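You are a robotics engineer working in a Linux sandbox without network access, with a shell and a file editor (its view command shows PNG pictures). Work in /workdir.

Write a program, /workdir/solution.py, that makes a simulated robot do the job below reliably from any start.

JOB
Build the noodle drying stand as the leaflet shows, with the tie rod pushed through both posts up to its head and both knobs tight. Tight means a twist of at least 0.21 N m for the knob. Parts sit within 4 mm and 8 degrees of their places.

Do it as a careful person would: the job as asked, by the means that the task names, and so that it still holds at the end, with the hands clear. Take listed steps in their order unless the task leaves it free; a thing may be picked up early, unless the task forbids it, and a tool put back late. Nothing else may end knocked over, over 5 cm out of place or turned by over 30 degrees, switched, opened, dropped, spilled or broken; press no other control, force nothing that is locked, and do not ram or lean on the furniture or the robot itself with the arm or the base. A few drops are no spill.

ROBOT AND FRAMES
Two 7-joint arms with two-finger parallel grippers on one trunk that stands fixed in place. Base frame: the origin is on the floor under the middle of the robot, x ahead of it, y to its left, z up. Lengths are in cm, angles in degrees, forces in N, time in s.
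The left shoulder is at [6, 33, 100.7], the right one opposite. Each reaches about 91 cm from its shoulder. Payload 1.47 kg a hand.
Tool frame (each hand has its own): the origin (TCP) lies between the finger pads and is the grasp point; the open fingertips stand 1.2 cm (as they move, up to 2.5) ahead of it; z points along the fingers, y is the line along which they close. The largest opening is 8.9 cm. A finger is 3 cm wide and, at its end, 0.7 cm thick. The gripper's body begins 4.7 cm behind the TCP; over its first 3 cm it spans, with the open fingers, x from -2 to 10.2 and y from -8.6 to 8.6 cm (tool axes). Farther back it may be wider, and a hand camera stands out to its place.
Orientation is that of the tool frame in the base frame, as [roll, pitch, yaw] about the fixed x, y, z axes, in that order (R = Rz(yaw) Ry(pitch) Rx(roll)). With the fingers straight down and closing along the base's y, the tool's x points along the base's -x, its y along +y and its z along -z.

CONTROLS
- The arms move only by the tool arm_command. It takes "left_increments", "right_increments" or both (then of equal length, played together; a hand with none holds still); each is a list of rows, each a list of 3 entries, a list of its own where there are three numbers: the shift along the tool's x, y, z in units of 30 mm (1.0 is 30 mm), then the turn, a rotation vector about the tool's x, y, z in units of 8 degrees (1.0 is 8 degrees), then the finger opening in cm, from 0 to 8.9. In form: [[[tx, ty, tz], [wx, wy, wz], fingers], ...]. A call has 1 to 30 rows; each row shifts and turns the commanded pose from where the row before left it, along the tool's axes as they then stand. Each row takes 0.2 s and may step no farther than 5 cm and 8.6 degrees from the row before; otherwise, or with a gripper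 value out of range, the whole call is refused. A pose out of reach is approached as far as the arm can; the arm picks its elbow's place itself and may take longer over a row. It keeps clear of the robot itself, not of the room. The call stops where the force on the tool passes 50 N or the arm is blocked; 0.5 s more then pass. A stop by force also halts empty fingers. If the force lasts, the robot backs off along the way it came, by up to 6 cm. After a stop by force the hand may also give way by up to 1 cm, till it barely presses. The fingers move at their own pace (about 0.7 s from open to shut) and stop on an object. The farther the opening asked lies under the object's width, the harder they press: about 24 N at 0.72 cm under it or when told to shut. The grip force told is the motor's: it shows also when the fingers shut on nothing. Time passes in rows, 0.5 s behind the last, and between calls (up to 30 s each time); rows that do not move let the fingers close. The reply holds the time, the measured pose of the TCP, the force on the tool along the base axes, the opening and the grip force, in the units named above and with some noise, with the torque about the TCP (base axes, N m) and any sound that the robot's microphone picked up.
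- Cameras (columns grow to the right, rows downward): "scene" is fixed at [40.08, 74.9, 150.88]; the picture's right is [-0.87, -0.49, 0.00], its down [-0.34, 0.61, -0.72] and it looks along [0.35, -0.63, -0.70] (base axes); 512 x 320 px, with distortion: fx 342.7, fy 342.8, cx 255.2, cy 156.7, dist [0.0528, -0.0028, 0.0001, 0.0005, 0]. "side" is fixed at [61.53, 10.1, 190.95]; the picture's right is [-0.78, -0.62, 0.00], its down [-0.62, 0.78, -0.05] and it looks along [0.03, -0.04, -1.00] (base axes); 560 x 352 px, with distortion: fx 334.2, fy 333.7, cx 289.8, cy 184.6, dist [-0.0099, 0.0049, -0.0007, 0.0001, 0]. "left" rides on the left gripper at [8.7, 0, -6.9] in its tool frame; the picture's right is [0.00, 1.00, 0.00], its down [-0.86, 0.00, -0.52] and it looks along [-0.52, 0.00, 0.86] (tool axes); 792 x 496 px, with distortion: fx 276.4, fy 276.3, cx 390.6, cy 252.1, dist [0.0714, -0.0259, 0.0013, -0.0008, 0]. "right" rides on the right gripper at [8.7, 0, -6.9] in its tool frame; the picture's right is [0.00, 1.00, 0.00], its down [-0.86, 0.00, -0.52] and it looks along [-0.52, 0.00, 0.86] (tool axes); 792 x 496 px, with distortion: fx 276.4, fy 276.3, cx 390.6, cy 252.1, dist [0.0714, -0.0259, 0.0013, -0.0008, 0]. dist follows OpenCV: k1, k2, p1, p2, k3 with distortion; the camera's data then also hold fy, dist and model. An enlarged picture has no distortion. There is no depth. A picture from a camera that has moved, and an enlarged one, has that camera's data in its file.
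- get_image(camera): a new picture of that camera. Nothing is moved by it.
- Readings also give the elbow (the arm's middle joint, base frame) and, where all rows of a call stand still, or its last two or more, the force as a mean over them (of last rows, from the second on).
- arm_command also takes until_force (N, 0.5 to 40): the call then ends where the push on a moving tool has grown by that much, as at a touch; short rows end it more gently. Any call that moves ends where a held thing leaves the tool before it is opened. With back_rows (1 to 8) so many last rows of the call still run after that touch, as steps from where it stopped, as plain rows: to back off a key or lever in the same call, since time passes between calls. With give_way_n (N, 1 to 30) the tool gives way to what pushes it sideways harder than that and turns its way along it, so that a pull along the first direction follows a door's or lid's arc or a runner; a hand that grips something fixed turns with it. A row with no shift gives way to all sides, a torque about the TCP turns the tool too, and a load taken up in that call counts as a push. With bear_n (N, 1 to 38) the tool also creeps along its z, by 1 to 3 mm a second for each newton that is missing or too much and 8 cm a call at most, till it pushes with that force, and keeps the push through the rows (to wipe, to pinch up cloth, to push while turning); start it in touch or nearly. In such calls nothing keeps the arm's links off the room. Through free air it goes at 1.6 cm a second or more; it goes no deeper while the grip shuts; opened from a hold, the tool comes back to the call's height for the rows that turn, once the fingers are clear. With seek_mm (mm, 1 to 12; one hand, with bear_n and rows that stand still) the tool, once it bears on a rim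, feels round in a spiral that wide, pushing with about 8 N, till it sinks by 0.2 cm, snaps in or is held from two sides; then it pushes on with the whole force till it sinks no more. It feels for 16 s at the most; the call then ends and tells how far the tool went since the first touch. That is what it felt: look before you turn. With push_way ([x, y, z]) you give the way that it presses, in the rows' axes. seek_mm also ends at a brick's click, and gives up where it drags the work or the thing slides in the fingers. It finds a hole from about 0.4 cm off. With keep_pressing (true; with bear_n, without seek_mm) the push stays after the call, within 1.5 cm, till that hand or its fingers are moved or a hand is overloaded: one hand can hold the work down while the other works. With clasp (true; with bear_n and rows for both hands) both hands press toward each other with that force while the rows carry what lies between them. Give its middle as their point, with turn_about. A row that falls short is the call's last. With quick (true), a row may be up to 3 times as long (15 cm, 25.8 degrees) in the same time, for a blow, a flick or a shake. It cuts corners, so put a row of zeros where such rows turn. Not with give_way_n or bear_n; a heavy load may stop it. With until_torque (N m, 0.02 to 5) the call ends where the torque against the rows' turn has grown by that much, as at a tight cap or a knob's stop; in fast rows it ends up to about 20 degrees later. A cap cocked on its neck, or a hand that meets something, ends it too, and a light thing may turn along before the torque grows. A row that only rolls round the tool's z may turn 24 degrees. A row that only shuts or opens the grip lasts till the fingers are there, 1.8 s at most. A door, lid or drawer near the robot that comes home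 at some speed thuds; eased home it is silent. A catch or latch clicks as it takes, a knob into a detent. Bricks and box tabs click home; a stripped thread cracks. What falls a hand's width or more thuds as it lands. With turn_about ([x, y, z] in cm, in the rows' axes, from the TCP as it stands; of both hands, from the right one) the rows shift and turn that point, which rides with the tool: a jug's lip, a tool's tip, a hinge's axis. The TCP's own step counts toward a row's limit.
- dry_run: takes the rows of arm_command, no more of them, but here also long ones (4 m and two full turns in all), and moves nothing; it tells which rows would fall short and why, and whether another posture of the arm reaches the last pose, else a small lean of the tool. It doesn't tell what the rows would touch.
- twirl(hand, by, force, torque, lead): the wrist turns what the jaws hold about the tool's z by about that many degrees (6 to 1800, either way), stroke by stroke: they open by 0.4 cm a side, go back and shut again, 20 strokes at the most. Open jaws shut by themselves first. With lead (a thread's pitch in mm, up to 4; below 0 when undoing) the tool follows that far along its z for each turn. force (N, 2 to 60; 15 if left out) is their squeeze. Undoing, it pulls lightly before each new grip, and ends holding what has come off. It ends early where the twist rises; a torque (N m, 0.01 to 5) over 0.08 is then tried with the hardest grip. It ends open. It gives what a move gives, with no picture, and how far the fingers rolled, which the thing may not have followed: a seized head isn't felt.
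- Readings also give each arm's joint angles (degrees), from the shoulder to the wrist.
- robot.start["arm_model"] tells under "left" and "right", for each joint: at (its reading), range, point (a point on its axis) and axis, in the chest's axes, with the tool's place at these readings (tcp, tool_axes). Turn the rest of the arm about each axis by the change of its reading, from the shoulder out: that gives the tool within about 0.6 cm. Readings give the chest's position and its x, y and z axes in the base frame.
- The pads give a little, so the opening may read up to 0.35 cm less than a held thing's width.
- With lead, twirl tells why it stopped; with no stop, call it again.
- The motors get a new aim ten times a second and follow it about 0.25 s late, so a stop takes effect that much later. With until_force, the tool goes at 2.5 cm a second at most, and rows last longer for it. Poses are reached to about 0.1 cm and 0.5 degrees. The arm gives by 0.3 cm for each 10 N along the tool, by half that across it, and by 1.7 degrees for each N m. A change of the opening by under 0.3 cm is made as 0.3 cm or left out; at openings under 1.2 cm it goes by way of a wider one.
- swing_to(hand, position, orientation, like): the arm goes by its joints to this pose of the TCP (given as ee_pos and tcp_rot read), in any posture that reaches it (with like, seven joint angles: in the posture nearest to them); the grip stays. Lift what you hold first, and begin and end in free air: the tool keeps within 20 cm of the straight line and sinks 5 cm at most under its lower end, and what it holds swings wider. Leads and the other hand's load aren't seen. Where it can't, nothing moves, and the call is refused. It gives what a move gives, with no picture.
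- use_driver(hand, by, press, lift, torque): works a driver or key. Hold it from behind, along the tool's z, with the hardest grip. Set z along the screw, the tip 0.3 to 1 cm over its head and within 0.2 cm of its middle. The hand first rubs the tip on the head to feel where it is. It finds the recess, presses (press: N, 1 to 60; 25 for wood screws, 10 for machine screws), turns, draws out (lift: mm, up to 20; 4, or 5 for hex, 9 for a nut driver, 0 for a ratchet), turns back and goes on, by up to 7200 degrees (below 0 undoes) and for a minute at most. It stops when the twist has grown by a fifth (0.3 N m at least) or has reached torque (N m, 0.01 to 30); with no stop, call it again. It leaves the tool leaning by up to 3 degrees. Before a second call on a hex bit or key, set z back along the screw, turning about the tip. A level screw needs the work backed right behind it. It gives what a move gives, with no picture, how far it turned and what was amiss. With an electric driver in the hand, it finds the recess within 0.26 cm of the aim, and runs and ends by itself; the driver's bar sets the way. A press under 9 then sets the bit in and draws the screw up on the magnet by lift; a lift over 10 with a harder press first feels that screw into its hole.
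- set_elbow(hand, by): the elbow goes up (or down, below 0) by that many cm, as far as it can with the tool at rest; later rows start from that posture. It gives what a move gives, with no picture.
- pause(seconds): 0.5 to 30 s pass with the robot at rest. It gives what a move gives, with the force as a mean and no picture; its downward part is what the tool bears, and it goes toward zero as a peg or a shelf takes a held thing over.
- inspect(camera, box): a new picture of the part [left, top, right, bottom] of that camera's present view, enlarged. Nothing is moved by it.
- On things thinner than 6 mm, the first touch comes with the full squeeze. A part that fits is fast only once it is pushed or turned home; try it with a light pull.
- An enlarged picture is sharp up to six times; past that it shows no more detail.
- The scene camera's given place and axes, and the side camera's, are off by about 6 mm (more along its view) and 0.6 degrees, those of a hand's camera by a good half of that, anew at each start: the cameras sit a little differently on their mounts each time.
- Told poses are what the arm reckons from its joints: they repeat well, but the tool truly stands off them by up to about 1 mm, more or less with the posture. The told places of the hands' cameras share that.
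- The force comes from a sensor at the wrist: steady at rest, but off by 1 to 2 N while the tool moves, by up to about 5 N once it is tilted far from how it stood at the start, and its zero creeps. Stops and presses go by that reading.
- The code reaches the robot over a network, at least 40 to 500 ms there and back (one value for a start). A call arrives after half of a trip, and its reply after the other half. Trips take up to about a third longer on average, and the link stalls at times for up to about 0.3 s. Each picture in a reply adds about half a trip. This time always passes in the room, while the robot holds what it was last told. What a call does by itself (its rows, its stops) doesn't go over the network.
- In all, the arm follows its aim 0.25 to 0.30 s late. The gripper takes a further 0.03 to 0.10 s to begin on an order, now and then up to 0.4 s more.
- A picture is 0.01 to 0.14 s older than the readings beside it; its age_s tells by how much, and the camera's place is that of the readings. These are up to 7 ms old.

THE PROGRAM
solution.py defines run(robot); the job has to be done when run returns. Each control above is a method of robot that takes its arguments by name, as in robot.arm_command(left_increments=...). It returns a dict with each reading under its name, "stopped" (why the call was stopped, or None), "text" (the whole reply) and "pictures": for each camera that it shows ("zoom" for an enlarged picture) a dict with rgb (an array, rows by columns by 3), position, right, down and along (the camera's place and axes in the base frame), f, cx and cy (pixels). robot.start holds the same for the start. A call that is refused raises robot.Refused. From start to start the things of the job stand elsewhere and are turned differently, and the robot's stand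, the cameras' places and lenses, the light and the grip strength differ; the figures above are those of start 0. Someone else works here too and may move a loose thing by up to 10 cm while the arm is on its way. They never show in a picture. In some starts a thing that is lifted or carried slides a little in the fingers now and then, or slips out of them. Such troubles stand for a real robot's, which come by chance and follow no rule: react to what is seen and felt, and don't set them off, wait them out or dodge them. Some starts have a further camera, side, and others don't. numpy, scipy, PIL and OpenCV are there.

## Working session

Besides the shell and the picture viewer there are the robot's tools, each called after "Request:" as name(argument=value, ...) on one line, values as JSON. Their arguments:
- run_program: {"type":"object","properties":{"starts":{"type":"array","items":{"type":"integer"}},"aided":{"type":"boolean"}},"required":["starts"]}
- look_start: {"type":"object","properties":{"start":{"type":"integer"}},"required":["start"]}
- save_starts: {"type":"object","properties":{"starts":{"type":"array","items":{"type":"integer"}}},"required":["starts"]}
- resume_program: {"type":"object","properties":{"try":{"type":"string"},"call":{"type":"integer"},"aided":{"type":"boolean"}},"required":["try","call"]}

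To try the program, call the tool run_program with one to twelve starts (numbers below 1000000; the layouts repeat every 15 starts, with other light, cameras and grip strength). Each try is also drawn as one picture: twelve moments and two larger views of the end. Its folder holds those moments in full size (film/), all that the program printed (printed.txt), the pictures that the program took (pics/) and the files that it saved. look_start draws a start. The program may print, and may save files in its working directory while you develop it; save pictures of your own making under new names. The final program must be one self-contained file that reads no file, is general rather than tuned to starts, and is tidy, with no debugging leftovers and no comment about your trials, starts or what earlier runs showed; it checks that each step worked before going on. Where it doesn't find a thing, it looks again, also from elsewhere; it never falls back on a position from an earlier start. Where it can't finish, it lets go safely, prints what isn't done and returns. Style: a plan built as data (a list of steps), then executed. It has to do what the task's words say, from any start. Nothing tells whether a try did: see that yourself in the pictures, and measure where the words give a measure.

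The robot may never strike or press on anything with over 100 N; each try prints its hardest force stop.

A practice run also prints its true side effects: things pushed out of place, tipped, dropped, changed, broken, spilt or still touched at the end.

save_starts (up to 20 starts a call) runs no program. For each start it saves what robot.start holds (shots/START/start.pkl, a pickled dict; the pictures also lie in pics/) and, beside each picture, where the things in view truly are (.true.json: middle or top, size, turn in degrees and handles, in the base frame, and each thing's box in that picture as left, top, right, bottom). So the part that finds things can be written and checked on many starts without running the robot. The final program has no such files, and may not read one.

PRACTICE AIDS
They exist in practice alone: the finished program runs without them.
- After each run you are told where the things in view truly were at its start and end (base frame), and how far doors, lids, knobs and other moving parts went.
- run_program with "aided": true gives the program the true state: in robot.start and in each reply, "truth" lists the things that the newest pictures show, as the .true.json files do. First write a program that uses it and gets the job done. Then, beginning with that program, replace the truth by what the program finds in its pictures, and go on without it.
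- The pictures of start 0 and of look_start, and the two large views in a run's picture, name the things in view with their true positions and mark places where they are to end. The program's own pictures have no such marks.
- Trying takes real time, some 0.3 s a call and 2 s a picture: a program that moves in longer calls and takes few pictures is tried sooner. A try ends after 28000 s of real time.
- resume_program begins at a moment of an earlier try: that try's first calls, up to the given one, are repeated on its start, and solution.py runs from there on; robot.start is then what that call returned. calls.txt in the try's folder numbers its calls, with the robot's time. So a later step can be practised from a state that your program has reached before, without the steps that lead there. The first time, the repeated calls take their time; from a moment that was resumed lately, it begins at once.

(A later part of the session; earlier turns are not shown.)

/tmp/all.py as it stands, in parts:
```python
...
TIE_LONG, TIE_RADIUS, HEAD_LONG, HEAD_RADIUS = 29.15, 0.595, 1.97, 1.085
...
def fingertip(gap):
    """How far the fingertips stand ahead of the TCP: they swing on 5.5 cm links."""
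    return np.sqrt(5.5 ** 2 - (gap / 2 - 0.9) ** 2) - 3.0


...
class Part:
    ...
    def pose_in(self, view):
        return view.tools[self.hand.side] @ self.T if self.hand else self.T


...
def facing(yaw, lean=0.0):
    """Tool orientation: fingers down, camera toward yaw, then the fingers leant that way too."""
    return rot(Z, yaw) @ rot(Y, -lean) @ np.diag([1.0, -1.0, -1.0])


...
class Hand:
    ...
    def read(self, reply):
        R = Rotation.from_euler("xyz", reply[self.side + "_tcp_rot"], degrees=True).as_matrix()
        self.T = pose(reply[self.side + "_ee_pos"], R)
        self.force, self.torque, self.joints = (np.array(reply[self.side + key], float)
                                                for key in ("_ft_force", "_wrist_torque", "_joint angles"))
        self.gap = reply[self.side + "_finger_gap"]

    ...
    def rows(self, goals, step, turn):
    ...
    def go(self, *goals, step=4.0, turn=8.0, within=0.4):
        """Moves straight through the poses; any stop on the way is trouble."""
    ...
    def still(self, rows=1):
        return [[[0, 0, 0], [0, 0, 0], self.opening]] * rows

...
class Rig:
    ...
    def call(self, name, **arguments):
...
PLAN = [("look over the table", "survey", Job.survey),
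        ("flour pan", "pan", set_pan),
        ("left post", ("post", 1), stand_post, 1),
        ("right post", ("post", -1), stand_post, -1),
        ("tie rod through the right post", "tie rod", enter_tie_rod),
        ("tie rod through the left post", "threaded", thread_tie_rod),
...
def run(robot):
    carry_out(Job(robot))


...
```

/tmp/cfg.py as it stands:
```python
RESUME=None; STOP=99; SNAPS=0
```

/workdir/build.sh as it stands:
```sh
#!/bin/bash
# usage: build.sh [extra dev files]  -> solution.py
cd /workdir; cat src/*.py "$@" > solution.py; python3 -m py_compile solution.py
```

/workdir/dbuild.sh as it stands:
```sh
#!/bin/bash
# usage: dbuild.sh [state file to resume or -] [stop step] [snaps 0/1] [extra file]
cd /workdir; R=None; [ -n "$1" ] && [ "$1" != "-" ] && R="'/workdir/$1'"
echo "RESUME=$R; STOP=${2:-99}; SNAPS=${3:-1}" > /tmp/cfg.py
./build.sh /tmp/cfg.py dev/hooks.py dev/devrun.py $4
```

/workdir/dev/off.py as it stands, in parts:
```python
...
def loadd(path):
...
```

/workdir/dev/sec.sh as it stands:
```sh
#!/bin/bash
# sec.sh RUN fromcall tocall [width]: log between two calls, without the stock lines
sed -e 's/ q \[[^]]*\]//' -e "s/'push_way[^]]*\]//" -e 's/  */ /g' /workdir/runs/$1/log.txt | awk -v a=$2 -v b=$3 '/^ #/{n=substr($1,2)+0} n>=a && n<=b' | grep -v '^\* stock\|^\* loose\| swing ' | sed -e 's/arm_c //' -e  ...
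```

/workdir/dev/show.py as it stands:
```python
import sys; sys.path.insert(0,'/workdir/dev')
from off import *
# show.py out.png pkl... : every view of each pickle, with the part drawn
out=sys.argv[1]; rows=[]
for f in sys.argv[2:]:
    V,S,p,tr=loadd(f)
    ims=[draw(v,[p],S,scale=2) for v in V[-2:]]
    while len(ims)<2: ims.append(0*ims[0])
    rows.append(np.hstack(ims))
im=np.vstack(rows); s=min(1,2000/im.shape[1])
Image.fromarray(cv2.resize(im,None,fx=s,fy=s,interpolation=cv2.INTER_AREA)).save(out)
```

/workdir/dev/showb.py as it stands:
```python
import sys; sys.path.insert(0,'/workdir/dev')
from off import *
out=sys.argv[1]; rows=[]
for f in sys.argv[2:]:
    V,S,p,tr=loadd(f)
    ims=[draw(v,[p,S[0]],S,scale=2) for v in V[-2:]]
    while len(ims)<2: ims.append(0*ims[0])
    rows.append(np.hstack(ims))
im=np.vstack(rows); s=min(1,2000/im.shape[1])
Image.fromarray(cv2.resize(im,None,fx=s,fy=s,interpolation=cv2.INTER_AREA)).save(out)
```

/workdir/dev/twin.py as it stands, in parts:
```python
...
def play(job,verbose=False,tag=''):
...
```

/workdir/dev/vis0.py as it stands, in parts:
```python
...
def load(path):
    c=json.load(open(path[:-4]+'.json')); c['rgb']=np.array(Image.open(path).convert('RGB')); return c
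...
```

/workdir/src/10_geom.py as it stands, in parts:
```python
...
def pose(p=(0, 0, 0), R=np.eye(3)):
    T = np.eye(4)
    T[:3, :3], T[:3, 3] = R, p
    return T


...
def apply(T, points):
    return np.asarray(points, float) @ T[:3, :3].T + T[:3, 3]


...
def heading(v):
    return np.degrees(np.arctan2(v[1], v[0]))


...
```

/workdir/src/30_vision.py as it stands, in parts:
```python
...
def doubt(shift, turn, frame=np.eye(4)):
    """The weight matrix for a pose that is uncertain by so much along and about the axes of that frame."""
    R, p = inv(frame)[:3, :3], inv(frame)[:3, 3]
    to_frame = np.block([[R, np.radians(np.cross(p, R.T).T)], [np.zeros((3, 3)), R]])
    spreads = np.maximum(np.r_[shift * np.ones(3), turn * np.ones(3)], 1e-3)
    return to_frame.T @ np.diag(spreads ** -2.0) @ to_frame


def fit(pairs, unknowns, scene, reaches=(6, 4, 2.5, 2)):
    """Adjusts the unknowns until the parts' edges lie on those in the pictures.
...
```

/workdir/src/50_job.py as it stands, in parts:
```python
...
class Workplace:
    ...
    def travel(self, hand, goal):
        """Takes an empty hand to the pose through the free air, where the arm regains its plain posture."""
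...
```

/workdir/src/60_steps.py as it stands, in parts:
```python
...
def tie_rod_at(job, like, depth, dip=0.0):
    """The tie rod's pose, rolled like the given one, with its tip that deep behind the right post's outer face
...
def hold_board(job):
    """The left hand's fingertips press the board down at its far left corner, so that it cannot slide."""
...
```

```bash
cd /workdir && ls runs/035_start107/ | grep -E 'dbg_(2[5-9])' | tr '\n' ' '; grep '^\* cal' runs/035_start1*/log.txt | sed -e 's/array//g' -e 's/np.float..//g' -e 's/  */ /g' | cut -c10-230; f=$(ls runs/035_start107/dbg_26*_post.pkl | head -1); python3 dev/showb.py /tmp/a.png $f
```

```text
dbg_255_bar.pkl dbg_255_post.pkl dbg_259_bar.pkl dbg_265_bar.pkl dbg_265_post.pkl dbg_269_bar.pkl dbg_275_bar.pkl dbg_275_post.pkl dbg_279_bar.pkl dbg_285_bar.pkl dbg_285_post.pkl dbg_289_bar.pkl dbg_295_bar.pkl dbg_295_post.pkl dbg_299_bar.pkl start107/log.txt:* cal 0.93 [(([-0.17, 0.06, -0.03, -0.47, 0.09, -0.54]), (-0.08385885)), (([ 0.31, 0.24, -0.36, -0.22, 0.35, -0.24]), (-0.14545357))] [70.86 -1.08 76.82 -0. 0. 3.26]
start108/log.txt:* cal 0.93 [(([-0.09, -0.01, 0.23, -0.04, -0.03, -0.03]), (-0.14510483)), (([ 0.41, 0.02, 0.95, 0.09, -0.39, 0.01]), (-0.15115973))] [70.64 0.7 76.97 -0. 0. 2.39]
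start109/log.txt:* cal 0.91 [(([-0.31, 0.08, -0.11, -0.55, -0.12, 0.32]), (-0.006981075)), (([-0.26, -0.29, -0.11, -0.07, -0.13, -0.06]), (-0.06323153))] [70.7 1.27 76.95 -0. 0. -0.31]
start110/log.txt:* cal 0.93 [(([ 0.12, 0.29, 0.21, 0.13, -0.18, 0.25]), (-0.14833868)), (([ 0.06, -0.02, 0.3 , -0.18, -0.13, -0.23]), (-0.052378))] [70.6 2.46 76.98 -0. 0. 2.54]
start111/log.txt:* cal 0.93 [(([-0.19, 0.04, -0.17, -0.16, 0.22, 0.18]), (-0.042556047)), (([-0.07, -0.27, -0.46, -0.06, 0.17, -0.46]), (-0.023572028))] [70.56 1.9 76.85 0. 0. -4.19]
start112/log.txt:* cal 0.94 [(([-0.48, 0.16, -0.18, -0.39, 0.11, -0.01]), (-0.0674327)), (([ 0.15, -0.2 , 0.1 , -0.35, 0.3 , 0.11]), (-0.072419286))] [70.33 2.26 76.93 0. 0. 4.41]
start113/log.txt:* cal 0.92 [(([-0.2 , 0.45, -0.43, 0.03, 0.04, 0.42]), (-0.093405664)), (([ 0.08, 0.22, 0.14, -0.26, -0.34, 0.15]), (-0.06904596))] [69.08 0.44 76.88 0. 0. 0.54]
start114/log.txt:* cal 0.92 [(([ 0.18, 0.24, -0. , -0.02, -0.26, -0.04]), (-0.07625651)), (([ 0.07, -0.42, -0.67, -0.15, 0.1 , -0.17]), (-0.09796572))] [70.85 0.54 76.92 -0. -0. -5.16]
```

View /tmp/a.png

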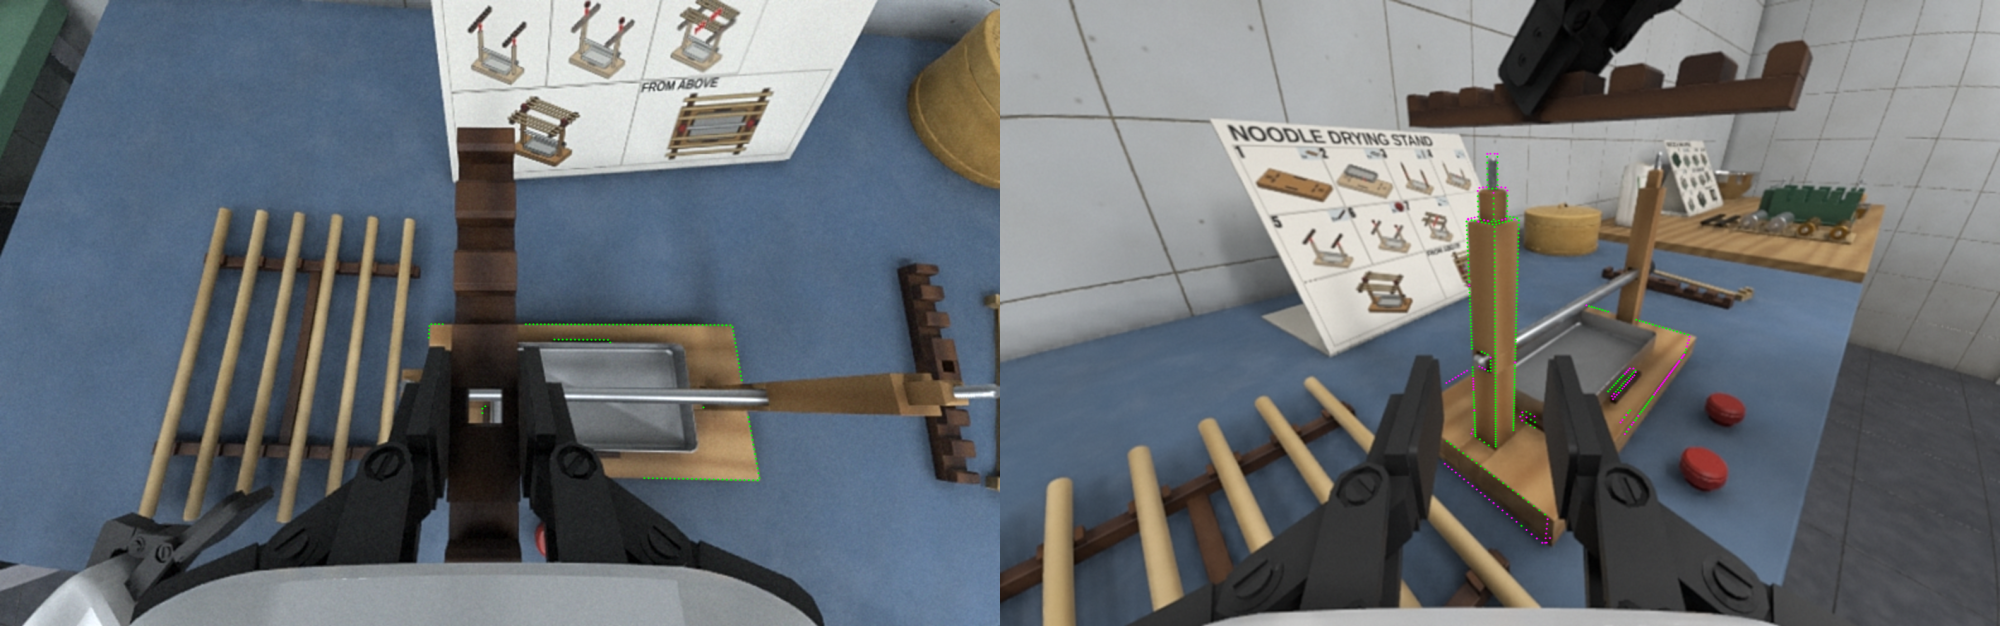

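```bash
cd /workdir && cat dev/b_board.py; sed -n 1,60p dev/twin.py | cut -c1-200
```

```text
"""Board and post fits on saved looks, against truth."""
import sys; sys.path.insert(0,'/workdir/dev')
exec(open('/workdir/dev/off.py').read())
VIEW_DOUBT = doubt(0.05, 0.06)
CLEAR=float(sys.argv[1]); E=[]; rng=np.random.default_rng(0); seen=set()
for f in sorted(glob.glob('/workdir/runs/034_start10[2356]/dbg_*.pkl')):
    key=f.rsplit('_',1)[0]
    if key in seen or int(key.split('_')[-1])>700: continue
    seen.add(key)
    V,S,p,tr=loadd(f)
    if len(V)!=2 or V[0].side==V[1].side: continue
    t=[t for t in tr if t['name']=='base board']
    if not t: continue
    B=S[0]; c=np.array(t[0]['centre']); 
    if np.linalg.norm(B.T[:2,3]-c[:2])>0.25:
        d=pose([*(c[:2]-B.T[:2,3]),0])
        for q in S:
            if q is B or q.T[2,3]>76 and not q.hand or q.name in('pan','post') and abs(q.T[1,3]-B.T[1,3])<14: q.T=d@q.T
    d=pose(rng.normal(0,0.15,3)*[1,1,0])
    for q in S:
        if q is B or q.T[2,3]>76 and not q.hand or q.name in('pan','post') and abs(q.T[1,3]-B.T[1,3])<14: q.T=d@q.T
    for v in V: v.T=np.eye(4)
    D=doubt([0.3,0.3,0.05],[0,0,0.5]); fit([(v,B) for v in V],{B:D},S,(6,4,2.5))
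    s,n=fit([(v,B) for v in V],{B:D,V[1]:VIEW_DOUBT},S,eval(sys.argv[2]))
    e=B.T[:2,3]-c[:2]; w=untwist(V[1].T); E.append([*e,s,n,np.linalg.norm(w[:3]),np.linalg.norm(w[3:])])
    if np.abs(e).max()>0.22 or s<0.75 or E[-1][4]>0.3: print(f[-30:],np.array(E[-1]))
E=np.array(E); print(len(E),'rms',np.sqrt((E[:,:2]**2).mean(0)),'share',np.percentile(E[:,2],[0,5,50]),'n',np.percentile(E[:,3],[0,5,50]),'view',np.percentile(E[:,4],[50,95,100]),np.percentile(E[:,5],[50,95,100]))
"""Kinematic dry run: planning only, with true poses plus noise."""
import sys,glob,pickle,json,os
for f in sorted(glob.glob('/workdir/src/*.py')): exec(compile(open(f).read(),f,'exec'))
np.set_printoptions(precision=1, suppress=True, linewidth=170)
src=open('/workdir/dev/off.py').read(); exec(src[src.index('def lying'):src.index('def flat_spread')])
OUT=[]
def note(*t):
    if t and isinstance(t[0],str) and t[0]=='step': OUT.append('== '+t[2])
    if t and isinstance(t[0],str) and t[0]=='trouble':
        import traceback
        OUT.append('!! '+str(t[1])+' '+' < '.join(f'{f.name}:{f.lineno}' for f in traceback.extract_tb(t[1].__traceback__)[::-1][:5]))
class Robot:
    class Refused(Exception): pass
    def __init__(s,n): s.start=pickle.load(open(f'/workdir/shots/{n%15}/start.pkl','rb'))
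def _play(self,rows,**o):
    T=self.command
    for shift,spin,_ in rows: T=T@twist(np.r_[np.multiply(shift,3),np.multiply(spin,8)]); self.trail.append(T)
    self.T=self.command=T
    self.gap=self.opening if self.opening>0 else (0 if sys._getframe(2).f_code.co_name in('hold_board','thread_tie_rod') and self.side=='left' or self.gap==0 else getattr(self,'next_width',0))
    if self.opening==0 and self.side=='left' and any(f.name=='hold_board' for f in __import__('traceback').extract_stack()): self.gap=0
    if self.opening==0 and any(f.name=='seat_tie_rod' for f in __import__('traceback').extract_stack()): self.gap=2.19 if self.side=='left' else 0
    if 'until_torque' in o: return 'stop'
def _swing(self,goal,nxt):
    q,ok=self.arm.posture(goal,nxt)
    if not ok: OUT.append(f'   uneasy {self.side} {nxt[:3,3]} {q}')
    self.T=self.command=goal
Hand.play=_play; Hand.swing=_swing; Rig.look=lambda s,h:None
_co=Job.close_on
def _close(self,t,out):
    t.hand.next_width=t.width; _co(self,t,out); t.hand.next_width=2*KNOB_RADIUS
    T=t.hand.T; OUT.append(f'   pick {t.hand.side} {t.part.name} at {T[:3,3]} z{T[:3,2]} y{T[:3,1]} play {(t.opening-t.width)/2:.2f}')
Job.close_on=_close
_lg=Job.let_go
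def _let(self,t,key,*a):
    T=t.hand.T; q,ok=t.hand.arm.posture(T,T); OUT.append(f'   drop {t.hand.side} at {T[:3,3]} z{T[:3,2]} x{T[:3,0]} {"" if ok else "UNEASY"}'); _lg(self,t,key,*a)
Job.let_go=_let
_feel=Hand.feel
def _f(self,goal,force,step=0.25):
    who=sys._getframe(1).f_code.co_name
    if who=='lower': goal=shifted(goal,0.5*Z)
    if who=='set_down': goal=shifted(goal,0.6*Z)
    if who=='seat_tie_rod' and self.side=='right': goal=shifted(self.T,0.3*Y)
    _feel(self,goal,force,step); return who in('hold_board','seat_tie_rod')
Hand.feel=_f
Workplace.measure=lambda *a,**k:None
Workplace.follow_stand=lambda *a,**k:None
Workplace.take_stock=lambda *a,**k:None
def head_gap(job,views): return 0.0
def spots_seen(*a): return 1
Workplace.still_there=lambda *a:True
def colour_map(views,*a):
    m=np.ones(((AREA[1]-AREA[0])/CELL).round().astype(int),np.float32)
    for p in JOB[0].scene:
        for c in ((apply(p.T,p.shape.points)[:,:2]-AREA[0])/CELL).astype(int): cv2.circle(m,(int(c[1]),int(c[0])),6 if p.name in('rod','pan','board') else 2,0,-1)
        if p.name in('pan','board'): cv2.fillConvexPoly(m,cv2.convexHull(((apply(p.T,p.shape.points)[:,:2]-AREA[0])/CELL).astype(np.int32)[:,::-1].copy()),0)
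    return m,None
JOB=[None]
def wring(job,end): return 1
def knob_height(job,end,views):
    job.built['knob',end].T=job.built['bar',end].T@pose(BAR_HIGH*Z); return 0
```

```bash
cd /workdir && cat > dev/b_view.py <<'E'
"""Board fit variants on saved two-camera looks, then the part's fit; against truth."""
import sys; sys.path.insert(0,'/workdir/dev')
exec(open('/workdir/dev/off.py').read())
variants={'a':((0.05,0.06),(2,2)),'b':((0.1,0.12),(4,2.5,2)),'c':((0.1,0.05),(4,2.5,2)),'d':((0.2,0.2),(4,2.5,2))}
R={k:[] for k in variants}; seen=set()
mid={'post':[0,0,11.2],'tie rod':[0,0,13.6],'bar':[0,0,1],'knob':[0,0,1.1],'pan':[0,0,1.1]}
files=[f for f in sorted(glob.glob('/workdir/runs/035_start1[01][789023]/dbg_*.pkl')) if 'board' not in f]
for f in files[int(sys.argv[1])::int(sys.argv[2])]:
    V,S,p,tr=loadd(f)
    if len(V)!=2 or V[0].side==V[1].side: continue
    t=[t for t in tr if t['name']=='base board']
    if not t: continue
    B=S[0]; c=np.array(t[0]['centre']); B0=B.T.copy(); p0=p.T.copy()
    for k,(d,reaches) in variants.items():
        B.T=B0; p.T=p0
        for v in V: v.T=np.eye(4)
        D=doubt([0.3,0.3,0.05],[0,0,0.5]); fit([(v,B) for v in V],{B:D},S,(6,4,2.5))
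        s,n=fit([(v,B) for v in V],{B:D,V[1]:doubt(*d)},S,reaches)
        s2,n2=fit([(v,p) for v in V],{p:doubt(0.3,1.5)},S)
        m=apply(p.pose_in(V[0]),mid.get(p.name,[0,0,0])); tt=min(tr,key=lambda t:np.linalg.norm(np.array(t['centre'])-m))
        e=B.T[:2,3]-c[:2]; e2=m-tt['centre']
        R[k].append([*e,s,s2,*e2,*(e2[:2]-e)])
for k,E in R.items():
    E=np.array(E); E=E[np.abs(E[:,4:7]).max(1)<1]
    print(k,len(E),'board rms',np.sqrt((E[:,:2]**2).mean(0)),'share',np.percentile(E[:,2],[0,5,50]),'part share',np.percentile(E[:,3],[0,5,50]),'part rms',np.sqrt((E[:,4:]**2).mean(0)),'max',np.abs(E[:,4:]).max(0))
E
(python3 dev/b_view.py 0 6 > /tmp/o1 & python3 dev/b_view.py 3 6 > /tmp/o2; wait; cat /tmp/o1 /tmp/o2)
```

```text
a 60 board rms [0.062 0.072] share [0.678 0.744 0.948] part share [0.641 0.71  0.874] part rms [0.084 0.119 0.132 0.094 0.115] max [0.307 0.323 0.416 0.256 0.386]
b 60 board rms [0.067 0.07 ] share [0.854 0.86  0.95 ] part share [0.631 0.718 0.886] part rms [0.091 0.104 0.118 0.085 0.104] max [0.307 0.323 0.416 0.258 0.415]
c 60 board rms [0.067 0.071] share [0.859 0.861 0.95 ] part share [0.631 0.707 0.88 ] part rms [0.102 0.108 0.126 0.092 0.107] max [0.307 0.323 0.416 0.258 0.414]
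d 60 board rms [0.068 0.071] share [0.86  0.872 0.953] part share [0.638 0.731 0.884] part rms [0.088 0.1   0.115 0.077 0.101] max [0.307 0.323 0.416 0.259 0.423]
a 66 board rms [0.071 0.076] share [0.726 0.78  0.935] part share [0.677 0.711 0.848] part rms [0.153 0.142 0.166 0.162 0.14 ] max [0.707 0.585 0.546 0.788 0.598]
b 66 board rms [0.074 0.075] share [0.756 0.85  0.94 ] part share [0.602 0.71  0.848] part rms [0.147 0.138 0.16  0.15  0.137] max [0.556 0.584 0.566 0.583 0.586]
c 66 board rms [0.074 0.075] share [0.752 0.847 0.941] part share [0.598 0.714 0.848] part rms [0.154 0.14  0.169 0.155 0.139] max [0.559 0.584 0.575 0.582 0.589]
d 66 board rms [0.075 0.075] share [0.777 0.845 0.941] part share [0.591 0.703 0.844] part rms [0.142 0.134 0.158 0.142 0.134] max [0.563 0.584 0.593 0.55  0.582]
```

```bash
cd /workdir && for a in "680 685" "742 745" "843 846"; do dev/sec.sh 035_start107 $a 150 | grep -v '^ #' | cut -c1-150; echo; done; dev/sec.sh 035_start113 617 619 | grep -v '^ #' | cut -c1-150;  dev/sec.sh 035_start114 574 576 | grep -v '^ #'| cut -c1-150; python3 dev/show.py /tmp/a.png runs/035_start107/dbg_745_bar.pkl runs/035_start107/dbg_685_rod.pkl
```

```text
* lowered to -0.16 [0.16 -0.06 -0.01 -0.15 0.19 0.]
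* board 0.93 273 [-0.02 -0.03 -0.03 -0. -0. 0.]
* rod 0.91 276 [0.22 0.21 0.04 -0.22 0.25 0.] | est-true [0.14 -0.11 -0.22] drying rod yaw -176.0 tilt 90
* rod lies [0.33 -0.03 -0.46 0.28 -0. 0.33]
!!!!! trouble at call 685 the rod is off its place by [0.33 -0.03 -0.46] cm | confirm:1393 < lay_rod:1872 < carry_out:1927

* board 0.96 330 [0.01 -0. -0.01 -0. 0. 0.01]
* bar 0.59 417 [0. 0. -0.01 -0.15 -0.14 0.24] | est-true [-0.06 -0.15 0.13] notched bar yaw -86.0 tilt 0
!!!!! trouble at call 745 the bar is not seen where it should be | measure:1124 < measure_upright:1323 < look:1313 < aim:1346 < lower:1360 < lay_rod:1

* board 0.96 186 [-0.23 -0.17 0.2 -0. -0. 0.]
* bar 0.60 457 [-0.03 0.06 -0.04 0.08 0.56 -0.34] | est-true [-0.06 -0.18 0.02] notched bar yaw -86.0 tilt 0
!!!!! trouble at call 846 the bar is not seen where it should be | measure:1124 < measure_upright:1323 < look:1313 < aim:1346 < lower:1360 < lay_rod:1

* board 0.96 240 [0.02 -0.02 -0.01 0. -0. 0.01]
* rod 0.89 270 [0.42 -0.03 0. -0.22 -1.24 0.] | est-true [-0.02 -0.04 -0.35] drying rod yaw -178.0 tilt 90
* rod lies [-0.01 -0.02 -0.38 -1.07 0.12 0.2]
!!!!! trouble at call 619 the rod is off its place by [-0.01 -0.02 -0.38] cm | confirm:1393 < lay_rod:1872 < carry_out:1927
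* board 0.90 267 [-0.01 -0.02 0. -0. -0. 0.01]
* rod 0.85 295 [0.02 -0.04 -0.32 0.12 -0.19 -0.] | est-true [0.02 0.31 0.14] drying rod yaw 176.0 tilt 90
* rod lies [-0. 0.34 0.12 -0.08 -0.15 -0.02]
!!!!! trouble at call 576 the rod is off its place by [-0. 0.34 0.12] cm | confirm:1393 < lay_rod:1872 < carry_out:1927
```

View /tmp/a.png

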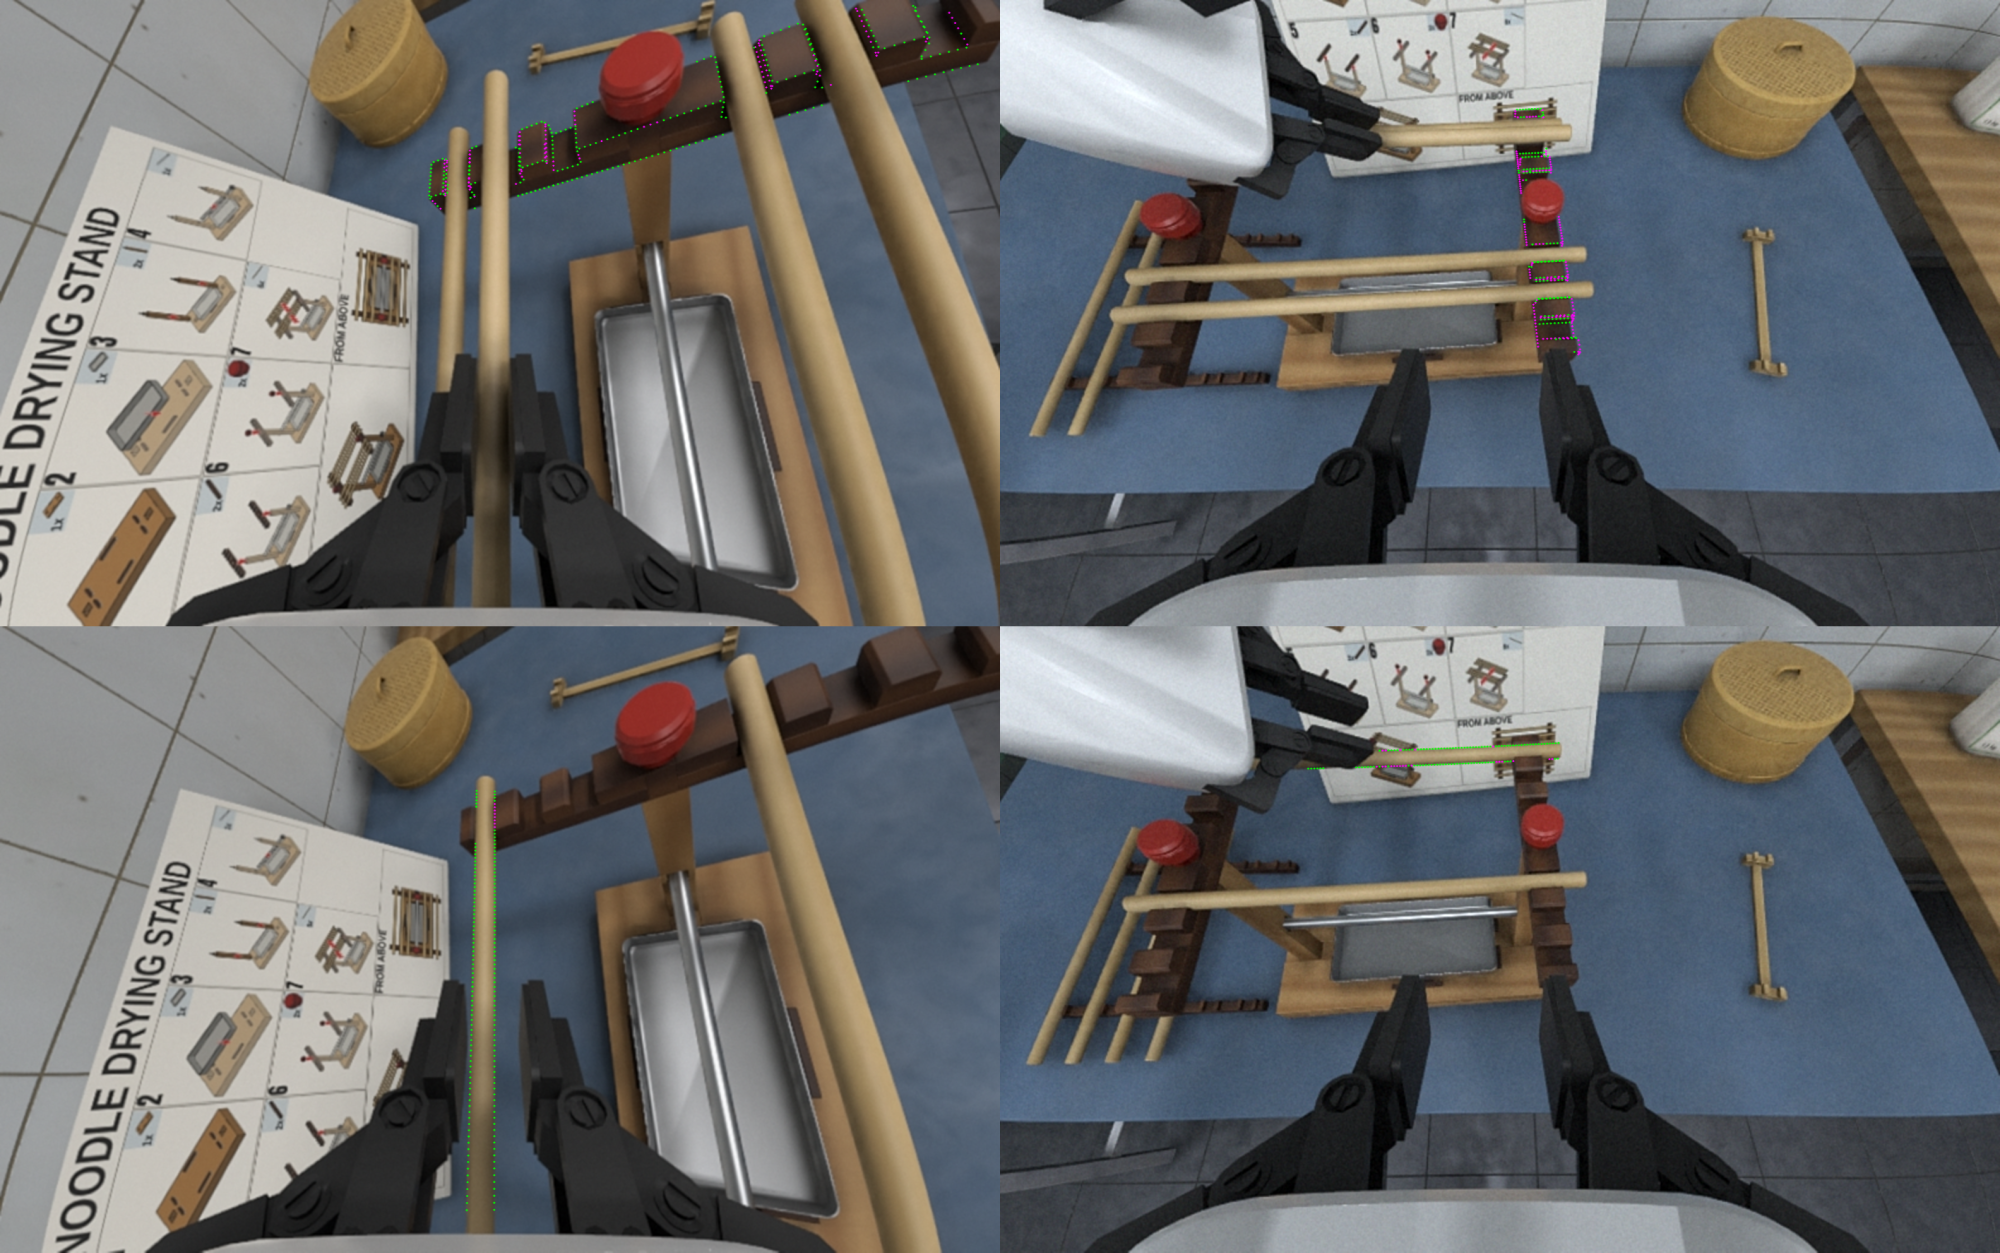

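```bash
cd /workdir && cat > dev/final.py <<'E'
"""True errors of the finished stand, from the newest truths of an aided run."""
import sys,glob,pickle,numpy as np
np.set_printoptions(precision=2,suppress=True,linewidth=200)
for r in sys.argv[1:]:
    fs=sorted(glob.glob(r+'/dbg_*.pkl'),key=lambda f:int(f.split('dbg_')[1].split('_')[0]))
    tr=pickle.load(open(fs[-1],'rb'))['truth']
    b=[t for t in tr if t['name']=='base board'][0]; 
    st=pickle.load(open(sorted(glob.glob(r+'/state_*.pkl'),key=lambda f:int(f.split('state_')[1][:-4]))[-1],'rb')); B=st['parts'][0][1]
    R=B[:3,:3]; c=np.array([*b['centre'][:2],76.84]); out={}
    places={'post':[(0,e*12.98,9.27) for e in(1,-1)],'notched bar':[(0,e*12.98,18.04) for e in(1,-1)],'knob':[(0,e*12.98,20.13) for e in(1,-1)],'tie rod':[(0,-0.5,7.5)],'flour pan':[(0,0,1.1)],'drying rod':[(x,0,18.63) for x in(-9.6,-6.6,-3.6,3.6,6.6,9.6)]}
    for t in tr:
        if t['name'] in places:
            d=(np.array(t['centre'])-c)@R-np.array(places[t['name']]); d=d[np.linalg.norm(d,axis=1).argmin()]
            out.setdefault(t['name'],[]).append(d)
    print(r[-12:],' '.join(f"{k.split()[-1] if k!='tie rod' else 'tie'}×{len(v)} {max(v,key=np.linalg.norm)}" for k,v in out.items()).replace('  ',' '))
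E
python3 dev/final.py runs/035_start1{07,08,09,12,14} runs/033_start{0,5,7}; cat runs/03[45]*/log.txt | grep '^\* measure' | python3 -c "
import sys,re,collections,numpy as np
D=collections.defaultdict(list)
for l in sys.stdin:
    m=re.match(r'\* measure (.*?) (\d\.\d\d) (\d+) .*est-true \[([^]]*)\]',l)
    if m: D[m[1]].append((float(m[2]),int(m[3]),np.abs(np.array(m[4].split(),float)).max()))
for k,v in D.items():
    v=np.array(v); ok=v[:,2]<0.45; marg=v[:,0]-0.5-12/np.maximum(v[:,1],1)
    print(k,len(v),'good: share',np.percentile(v[ok,0],[0,2,50]).round(2),'count',np.percentile(v[ok,1],[0,2,50]).round(),'margin',np.sort(marg[ok])[:3].round(2),'| bad',[(a,int(b)) for a,b,c in v[~ok].tolist()][:14])
"
```

```text
035_start107 post×2 [ 0.13 0.04 -0.01] bar×2 [0.13 0.04 0.02] tie×1 [ 0.03 -0.5 -0.04] rod×6 [ 0.09 -0.26 0.03] pan×1 [ 0.09 -0.11 0.06] knob×2 [0.13 0.04 0.03]
035_start108 post×2 [ 0.06 -0.04 -0.01] bar×2 [ 0.06 -0.04 0.02] tie×1 [ 0.06 -0.2 -0.04] rod×6 [ 0.09 -0.21 0.03] pan×1 [ 0.19 -0.11 0.06] knob×2 [ 0.06 -0.04 0.03]
035_start109 post×2 [ 0.03 0.08 -0.01] bar×2 [-0.13 0.02 0.02] tie×1 [-0.01 0.  -0.04] rod×6 [-0.1  0.21 0.03] pan×1 [ 0.  -0.  0.06] knob×2 [0.03 0.08 0.03]
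035_start112 post×2 [ 0.13 0.02 -0.01] bar×2 [0.13 0.02 0.02] tie×1 [ 0.05 -0.11 -0.04] rod×6 [0.05 0.2 0.03] pan×1 [-0.01 -0.1  0.06] knob×2 [0.13 0.02 0.03]
035_start114 post×2 [-0.01 -0.06 -0.01] bar×2 [-0.01 -0.06 0.02] tie×1 [ 0.05 -0.1 -0.04] rod×6 [ 0.04 -0.17 0.03] pan×1 [ 0.11 -0.09 0.06] knob×2 [-0.01 -0.06 0.03]
s/033_start0 post×2 [ 0.  0.04 -0.01] bar×2 [0.  0.04 0.02] tie×1 [ 0.07 -0.1 -0.04] rod×6 [ 0.07 -0.35 0.03] pan×1 [ 0.1 -0.01 0.06] knob×2 [0.  0.04 0.03]
s/033_start5 post×2 [ 0.07 -0.07 -0.01] bar×2 [ 0.07 -0.07 0.02] tie×1 [ 0.07 -0.1 -0.04] rod×6 [-0.01 -0.26 0.03] pan×1 [ 0.2 -0.01 0.06] knob×2 [ 0.07 -0.07 0.03]
s/033_start7 post×2 [-0.03 -0.06 -0.01] bar×2 [-0.03 -0.06 0.02] tie×1 [-0.05 -0.1 -0.04] rod×6 [-0.02 -0.38 0.03] pan×1 [-0.02 -0.2  0.06] knob×2 [-0.03 -0.06 0.03]
pan 57 good: share [0.87 0.91 1.  ] count [112. 122. 162.] margin [0.32 0.34 0.35] | bad []
post 231 good: share [0.71 0.73 0.9 ] count [153. 173. 267.] margin [0.15 0.15 0.15] | bad [(0.59, 125), (0.55, 125)]
tie rod 94 good: share [0.62 0.66 0.86] count [ 75.  78. 151.] margin [0.   0.06 0.06] | bad [(0.74, 146), (0.74, 137), (0.6, 70), (0.68, 188), (0.52, 65), (0.69, 188), (0.59, 91), (0.87, 84), (0.87, 86), (0.77, 181), (0.78, 181), (0.77, 193), (0.78, 195), (0.9, 148)]
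tie rod's head 27 good: share [0.63 0.63 0.7 ] count [84. 85. 97.] margin [0.   0.   0.01] | bad [(0.65, 94), (0.69, 103), (0.55, 82), (0.69, 100), (0.61, 90)]
bar 556 good: share [0.59 0.62 0.78] count [120. 254. 532.] margin [0.03 0.06 0.07] | bad []
knob 105 good: share [0.66 0.72 0.82] count [ 32.  91. 198.] margin [-0.07 -0.06  0.03] | bad []
rod 481 good: share [0.64 0.71 0.93] count [105. 140. 309.] margin [0.06 0.08 0.11] | bad [(0.98, 320), (0.98, 124), (0.72, 153), (0.99, 124), (0.59, 123), (0.98, 131), (1.0, 109), (0.74, 164), (1.0, 124), (0.99, 124), (0.98, 123), (0.99, 146), (1.0, 121), (0.86, 182)]
```

```bash
cd /workdir && for r in runs/03[45]_*; do echo "$(basename $r) $(grep -E "head gap|measure tie rod's head" $r/log.txt | sed -e "s/\* measure tie rod's head//" -e 's/\[[^]]*\] | est-true//' -e 's/tie rod yaw.*//' -e 's/\* head gap/→/' -e 's/  */ /g' | tr '\n' ' ')"; done | cut -c1-200; awk '/===== tie rod up/{p=1} /===== left bar/{p=0} p' runs/035_start107/log.txt | sed -e 's/ q \[[^]]*\]//' -e 's/  */ /g' | cut -c1-170 | grep -v swing
```

```text
034_start101  0.66 100 [ 0.02 -0.1 -0.07]  → 1.64  0.71 106 [ 0.03 -0.13 -0.08]  → 0.09 
034_start102  0.63 95 [-0.06 -0.03 -0.06]  → 1.32  0.67 95 [-0.01 -0.13 -0.17]  → 0.07 
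034_start103  0.70 106 [-0. -0.01 -0.04]  → 1.90  0.69 98 [0.01 0.03 0.01]  → 0.08 
034_start104  0.65 94 [-0.28 0.17 1.15]  → 2.77  0.69 103 [-0.89 0.29 1.95]  → 1.37  0.55 82 [-0.96 0.37 2.06]   0.69 100 [-0.92 0.28 1.93]  → 0.07  0.61 90 [-0.99 0.36 2.11]  → -0.02 
034_start105  0.70 107 [0.03 0.09 0.05]  → 1.22  0.75 111 [-0.06 0.11 -0.11]  → 0.04 
034_start106  0.78 112 [-0.06 0.06 -0. ]  → 1.28  0.74 112 [-0.06 0.07 -0.16]  → 0.07 
035_start107  0.64 87 [-0.24 0.08 -0.13]  → 1.93  0.65 84 [-0.31 -0.11 -0.13]  → 0.04 
035_start108  0.76 107 [-0.11 0.02 0.01]  → 2.23  0.70 92 [-0.03 -0.01 -0.04]  → 0.08 
035_start109  0.74 106 [-0.04 0.03 0.01]  → 1.49  0.71 95 [-0.14 0.06 0.05]  → 0.09 
035_start110 
035_start111 
035_start112  0.68 99 [-0.02 0. 0.05]  → 1.27  0.66 86 [-0.03 0. -0.1 ]  → 0.06 
035_start113  0.64 90 [ 0.04 -0.05 0.02]  → 1.34  0.70 93 [-0.02 0.01 -0.08]  → 0.05 
035_start114  0.69 96 [-0.03 0.05 0.01]  → 1.98  0.65 86 [-0.09 0.05 0.04]  → 0.10 
===== tie rod up to its head from call 160 t 362
 #161 364s arm_c r [ 64.26 4.88 107.86] f [ 0.1 -0.2 0.1] tq [0. 0.03 0.02] gap 0.0 5 
 #163 371s arm_c r [ 72.39 -25.96 84.38] f [ 0. -0.1 -0.2] tq [ 0.02 -0.01 0. ] gap 0.0 6 
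 #164 375s arm_c l [ 74.98 13.59 107.98] f [-0.4 0.6 0.4] tq [-0.01 -0.02 0.03] gap 3.6 16 
 #166 382s arm_c l [ 61.81 -14.67 90.53] f [-0.9 -0.4 1. ] tq [0.02 0.11 0.05] gap 3.6 5 
* board 0.80 403 [-0.27 -0.08 -0.17 -0. -0. -0.08]
* measure post 0.91 274 [ 0.03 -0.06 -0.06 -2.82 -0.07 0.32] | est-true [-0.16 -0.09 -0.11] post yaw -87.0 tilt 3
* post on board [ 0.03 -13.04 -1.98 -2.82 -0.07 0.32]
* measure tie rod's head 0.64 87 [ 0.06 0.07 -1.93 0.04 -0.01 -0. ] | est-true [-0.24 0.08 -0.13] tie rod yaw 3.0 tilt 90
* head gap 1.93
 #169 386s arm_c l [ 67.29 -13.82 88.73] f [-0.1 -1. 1. ] tq [0.04 0.12 0.13] gap 3.6 2 
 #170 389s arm_c l [ 70.22 -13.68 87.89] f [-0.7 -0.9 0.6] tq [0.02 0.06 0.12] gap 3.6 7 {'until_force': 5} 
 #171 390s arm_c l [ 70.1 -13.89 87.89] f [-0.5 -3.5 1.1] tq [-0.26 0.12 0.09] gap 2.24 1 
 #172 392s arm_c r [ 71.92 -22.57 84.12] f [ 0.1 -0.2 0.1] tq [0.01 0. 0.02] gap 0.0 1 
 #173 396s arm_c r [ 71.86 -19.81 84.2 ] f [ 0.4 -0.5 -0.2] tq [0.06 0.02 0.03] gap 0.0 16 {'until_force': 6} ["stopped in row 15 (right hand): the force on the tool chan
 #174 403s arm_c r [ 72.16 -18.66 84.18] f [ 2.7 -24.3 1.5] tq [ 0.14 0. -0.02] gap 0.0 29 {'until_force': 36} 
 #175 406s arm_c r [ 71.65 -23.19 84.1 ] f [ 0.3 -0.2 0.2] tq [-0.01 0.01 0.04] gap 0.0 7 
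 #176 407s arm_c r [ 72.13 -25.6 84.14] f [ 0.2 -0.4 0.2] tq [0. 0. 0.03] gap 0.0 3 
 #177 409s arm_c l [ 70.39 -13.33 87.97] f [-1. -0.9 1. ] tq [0.02 0.11 0.12] gap 3.6 1 
 #178 411s arm_c l [ 61.28 -14.42 90.24] f [-0.9 -0.9 0.8] tq [0.04 0.08 0.12] gap 3.6 5 
* board 0.68 339 [ 0.19 -0.16 -0.15 0. -0. 0.85]
* board 0.85 414 [ 0.13 1.26 -0.03 -0. -0. 0.84]
* measure post 0.89 266 [-0.01 -0.03 0.02 1.27 0.03 0.06] | est-true [-0.19 -0.08 -0.05] post yaw -86.0 tilt 1
* post on board [ -0.01 -13.01 -1.9 1.27 0.03 0.06]
* measure tie rod's head 0.65 84 [ 0.03 0.11 -0.04 -0.01 -0.11 0. ] | est-true [-0.31 -0.11 -0.13] tie rod yaw 4.0 tilt 90
* head gap 0.04
 #181 416s arm_c l [ 61.23 -14.46 107.97] f [-0.7 -1.6 0.2] tq [0.07 0. 0.23] gap 3.6 5 
 #183 422s arm_c r [ 68.15 -26.09 107.96] f [ 0. -0.6 -0.5] tq [ 0.09 -0.01 -0.01] gap 0.0 7 
```

```bash
cd /workdir && python3 - <<'E'
import glob,pickle,numpy as np
for r in ('107','108','109','112','114'):
    fs=sorted(glob.glob(f'runs/035_start{r}/dbg_*.pkl'),key=lambda f:int(f.split('dbg_')[1].split('_')[0])); last=None; out=[]
    for f in fs:
        n=int(f.split('dbg_')[1].split('_')[0])
        if n<130 or n>620: continue
        tr=pickle.load(open(f,'rb'))['truth']
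        t=[t for t in tr if t['name']=='tie rod']; b=[t for t in tr if t['name']=='base board']; p=[t for t in tr if t['name']=='post']
        if t and b and len(p)==2:
            d=(round(t[0]['centre'][1]-b[0]['centre'][1],1),round(min(q['centre'][1] for q in p)-b[0]['centre'][1],1))
            if d!=last: out.append((n,)+d); last=d
    print(r,out)
E
```

```text
107 [(138, -15.1, -13.5), (147, -4.7, -12.1), (158, -2.2, -12.5), (180, -0.8, -13.3), (231, -0.8, -13.2), (255, -0.8, -13.1), (285, -0.8, -13.0), (295, -0.7, -13.0), (326, -0.8, -13.0), (369, -0.8, -13.1), (394, -0.9, -13.0)]
108 [(139, -15.5, -13.6), (148, -4.9, -12.2), (161, -2.6, -12.8), (184, -1.0, -13.4), (223, -0.9, -13.2), (252, -0.7, -13.0)]
109 [(137, -14.8, -13.5), (146, -4.7, -12.3), (149, -4.6, -12.4), (158, -1.8, -12.8), (181, -0.5, -12.9), (210, -0.6, -12.9), (379, -0.5, -12.9), (447, -0.6, -13.0), (469, -0.5, -12.9)]
112 [(137, -14.8, -13.5), (146, -4.9, -12.3), (155, -1.6, -12.7), (178, -0.6, -12.9), (207, -0.4, -12.7), (236, -0.5, -12.9), (337, -0.6, -12.9), (373, -0.6, -13.0), (463, -0.6, -12.9)]
114 [(136, -14.7, -13.5), (145, -4.7, -12.2), (156, -2.3, -12.7), (179, -1.0, -13.4), (208, -0.9, -13.3), (237, -0.6, -13.0), (273, -0.7, -13.0), (483, -0.6, -13.0)]
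```

```bash
cd /workdir && awk '/===== tie rod up/{p++} p==1' runs/033_start11/log.txt | sed -e 's/ q \[[^]]*\]//' -e 's/  */ /g' -e 's/the force on the tool changed by as much.*/F/' -e 's/arm_c //' | grep -v 'swing\|stock\|loose\|board' | cut -c1-150 | sed -n '8,26p'; ls runs/035_start107/state_1* ; grep -n "Tie\|tie" dev/e1[01].py | head -20; sed -n 1,30p dev/e11.py
```

```text
 #139 258s r [68.14 -0.48 84.95] f [ 0. -1.8 -2.2] tq [ 0.19 -0.27 0.18] gap 1.15 1 
 #140 259s r [68.09 -0.48 84.97] f [-0.6 -1.8 -2.4] tq [ 0.23 -0.3 0.15] gap 1.15 1 
 #141 263s r [68.42 4.99 84.84] f [-0.1 -5.1 -2.5] tq [ 0.17 -0.3 0.18] gap 1.15 20 {'until_force': 9} 
 #142 264s r [68.43 5.77 85.16] f [-1. -5.4 -2.4] tq [ 0.03 -0.32 0.05] gap 1.15 1 
* measure post 0.74 157 [-0.04 0.04 -0.01 -0.01 0. -1.2 ] | est-true [-0.17 -0.11 -0. ] post yaw -93.0 tilt 0
* measure tie rod 0.75 104 [-0.16 -0.39 0.14 -0.85 0.17 -0.01] | est-true [ 0.07 -0. 0.14] tie rod yaw -3.0 tilt 90
* aim error [-0.24 -0.43 0.1 -0.62 0.6 -0.14]
 #145 267s r [68.3 5.79 85.19] f [ 0.7 -4.2 -2.1] tq [-0.07 -0.38 0.28] gap 1.15 1 
* measure post 0.71 154 [ 0.01 0.04 -0.02 -0.07 0.6 -0.82] | est-true [ 0.01 -0.13 -0.02] post yaw -93.0 tilt 0
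* measure tie rod 0.77 100 [-0.03 -0. -0.06 -0.08 0.09 0. ] | est-true [ 0.06 -0.03 0.14] tie rod yaw -2.0 tilt 90
* aim error [-0.22 -0.43 0.09 -1.23 0.25 -0.11]
 #148 270s r [68.37 5.79 85.24] f [ 0.1 -4.2 -0.7] tq [-0.26 -0.34 0.22] gap 1.19 1 
* measure post 0.71 158 [-0.03 0.04 -0. 0.04 -0.05 -0.93] | est-true [-0.18 -0.12 0. ] post yaw -93.0 tilt 0
* measure tie rod 0.76 107 [-0.09 -0.02 0.03 -0. 0.26 0. ] | est-true [ 0.05 -0.02 0.16] tie rod yaw -3.0 tilt 90
* aim error [-0.26 -0.25 0.08 -0.21 0.46 -0.23]
 #151 272s r [68.28 5.78 85.21] f [ 0.6 -4.3 -0.6] tq [-0.27 -0.34 0.32] gap 1.19 1 
 #152 276s r [68.39 9.18 85.21] f [ 0.4 -5.7 -1.1] tq [-0.4 -0.34 0.26] gap 1.19 12 {'until_force': 9} 
 #153 278s r [68.44 9.84 85.18] f [ 0.2 -4.5 -1.5] tq [-0.22 -0.29 0.29] gap 1.19 21 {'until_force': 10} ["stopped in row 10 (right hand): F
* tie [-0.31 -0.03 0.03 0.02 0.67 -0.15]
runs/035_start107/state_102.pkl
runs/035_start107/state_133.pkl
runs/035_start107/state_160.pkl
runs/035_start107/state_184.pkl

def probe(job):
    def W(point,az,el,dist):
        R=facing(az+180,106-el); eye=np.array(point)+dist*rot(Z,az)@rot(Y,-el)@X
        return pose(eye-R@EYE,R)
    hand=job.right
    for el,dist,az in ((10,28,-145),(10,28,-125),(20,28,-145),(30,28,-145),(20,34,-110),(30,28,-110),(0,22,-135),(35,22,-100)):
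        T=W([70,13.4,96],az,el,dist); up=shifted(T,max(108-T[2,3],0)*Z)
        like=hand.arm.posture(up,T)
        hand.swing(up,T); note(el,dist,az,'like',like.round(),'got',hand.joints)
        r=job.rig.call('dry_run',right_increments=hand.rows([T],4,8)); note(r['text'][:600])
        hand.swing(home(hand),home(hand))
PLAN[:]=[('probe',probe)]
```

```bash
cd /workdir && cat > dev/e12.py <<'E'

def truth(job,label):
    tr=job.rig.call('get_image',camera='scene')['truth']
    g=lambda n:sorted([t for t in tr if t['name']==n],key=lambda t:t['centre'][1])
    b=g('base board')[0]['centre']; t=g('tie rod')[0]['centre']; P=g('post')
    print(label,'f',job.right.force,'tcp y %.2f'%job.right.T[1,3],'board %.1f'%b[1],'tie %.1f'%(t[1]-b[1]),'posts',[(round(p['centre'][1]-b[1],1),p['tilt']) for p in P])
def probe(job):
    left, right, post, tie = job.left, job.right, job.built["post", -1], job.built["tie rod"]
    yaw=heading(job.board.T[:3, 0])
    def pressing(gap):
        middle = apply(tie_rod_at(job, tie.T, TIE_LONG - gap), -HEAD_LONG * Z)
        return pose(middle + 0.2 * Z, facing(yaw + 90, 65)) @ pose([-1.5, 0, -fingertip(0)])
    right.opening=0.0
    job.travel(right, pressing(6))
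    hold_board(job)
    truth(job,'start')
    for g in np.arange(1.8,-2.0,-0.25):
        right.play(right.rows([pressing(g)],0.25,2)+right.still(2)); right.command=pressing(g)
        truth(job,'gap %.2f'%g)
        if abs(right.force[1])>30: break
    right.go(pressing(3),step=0.5); truth(job,'off')
    job.rig.call('pause',seconds=20); truth(job,'later')
PLAN[:]=[('probe','probe',probe)]
E
./dbuild.sh runs/035_start107/state_160.pkl 99 0 dev/e12.py
```

```text
(no output)
```

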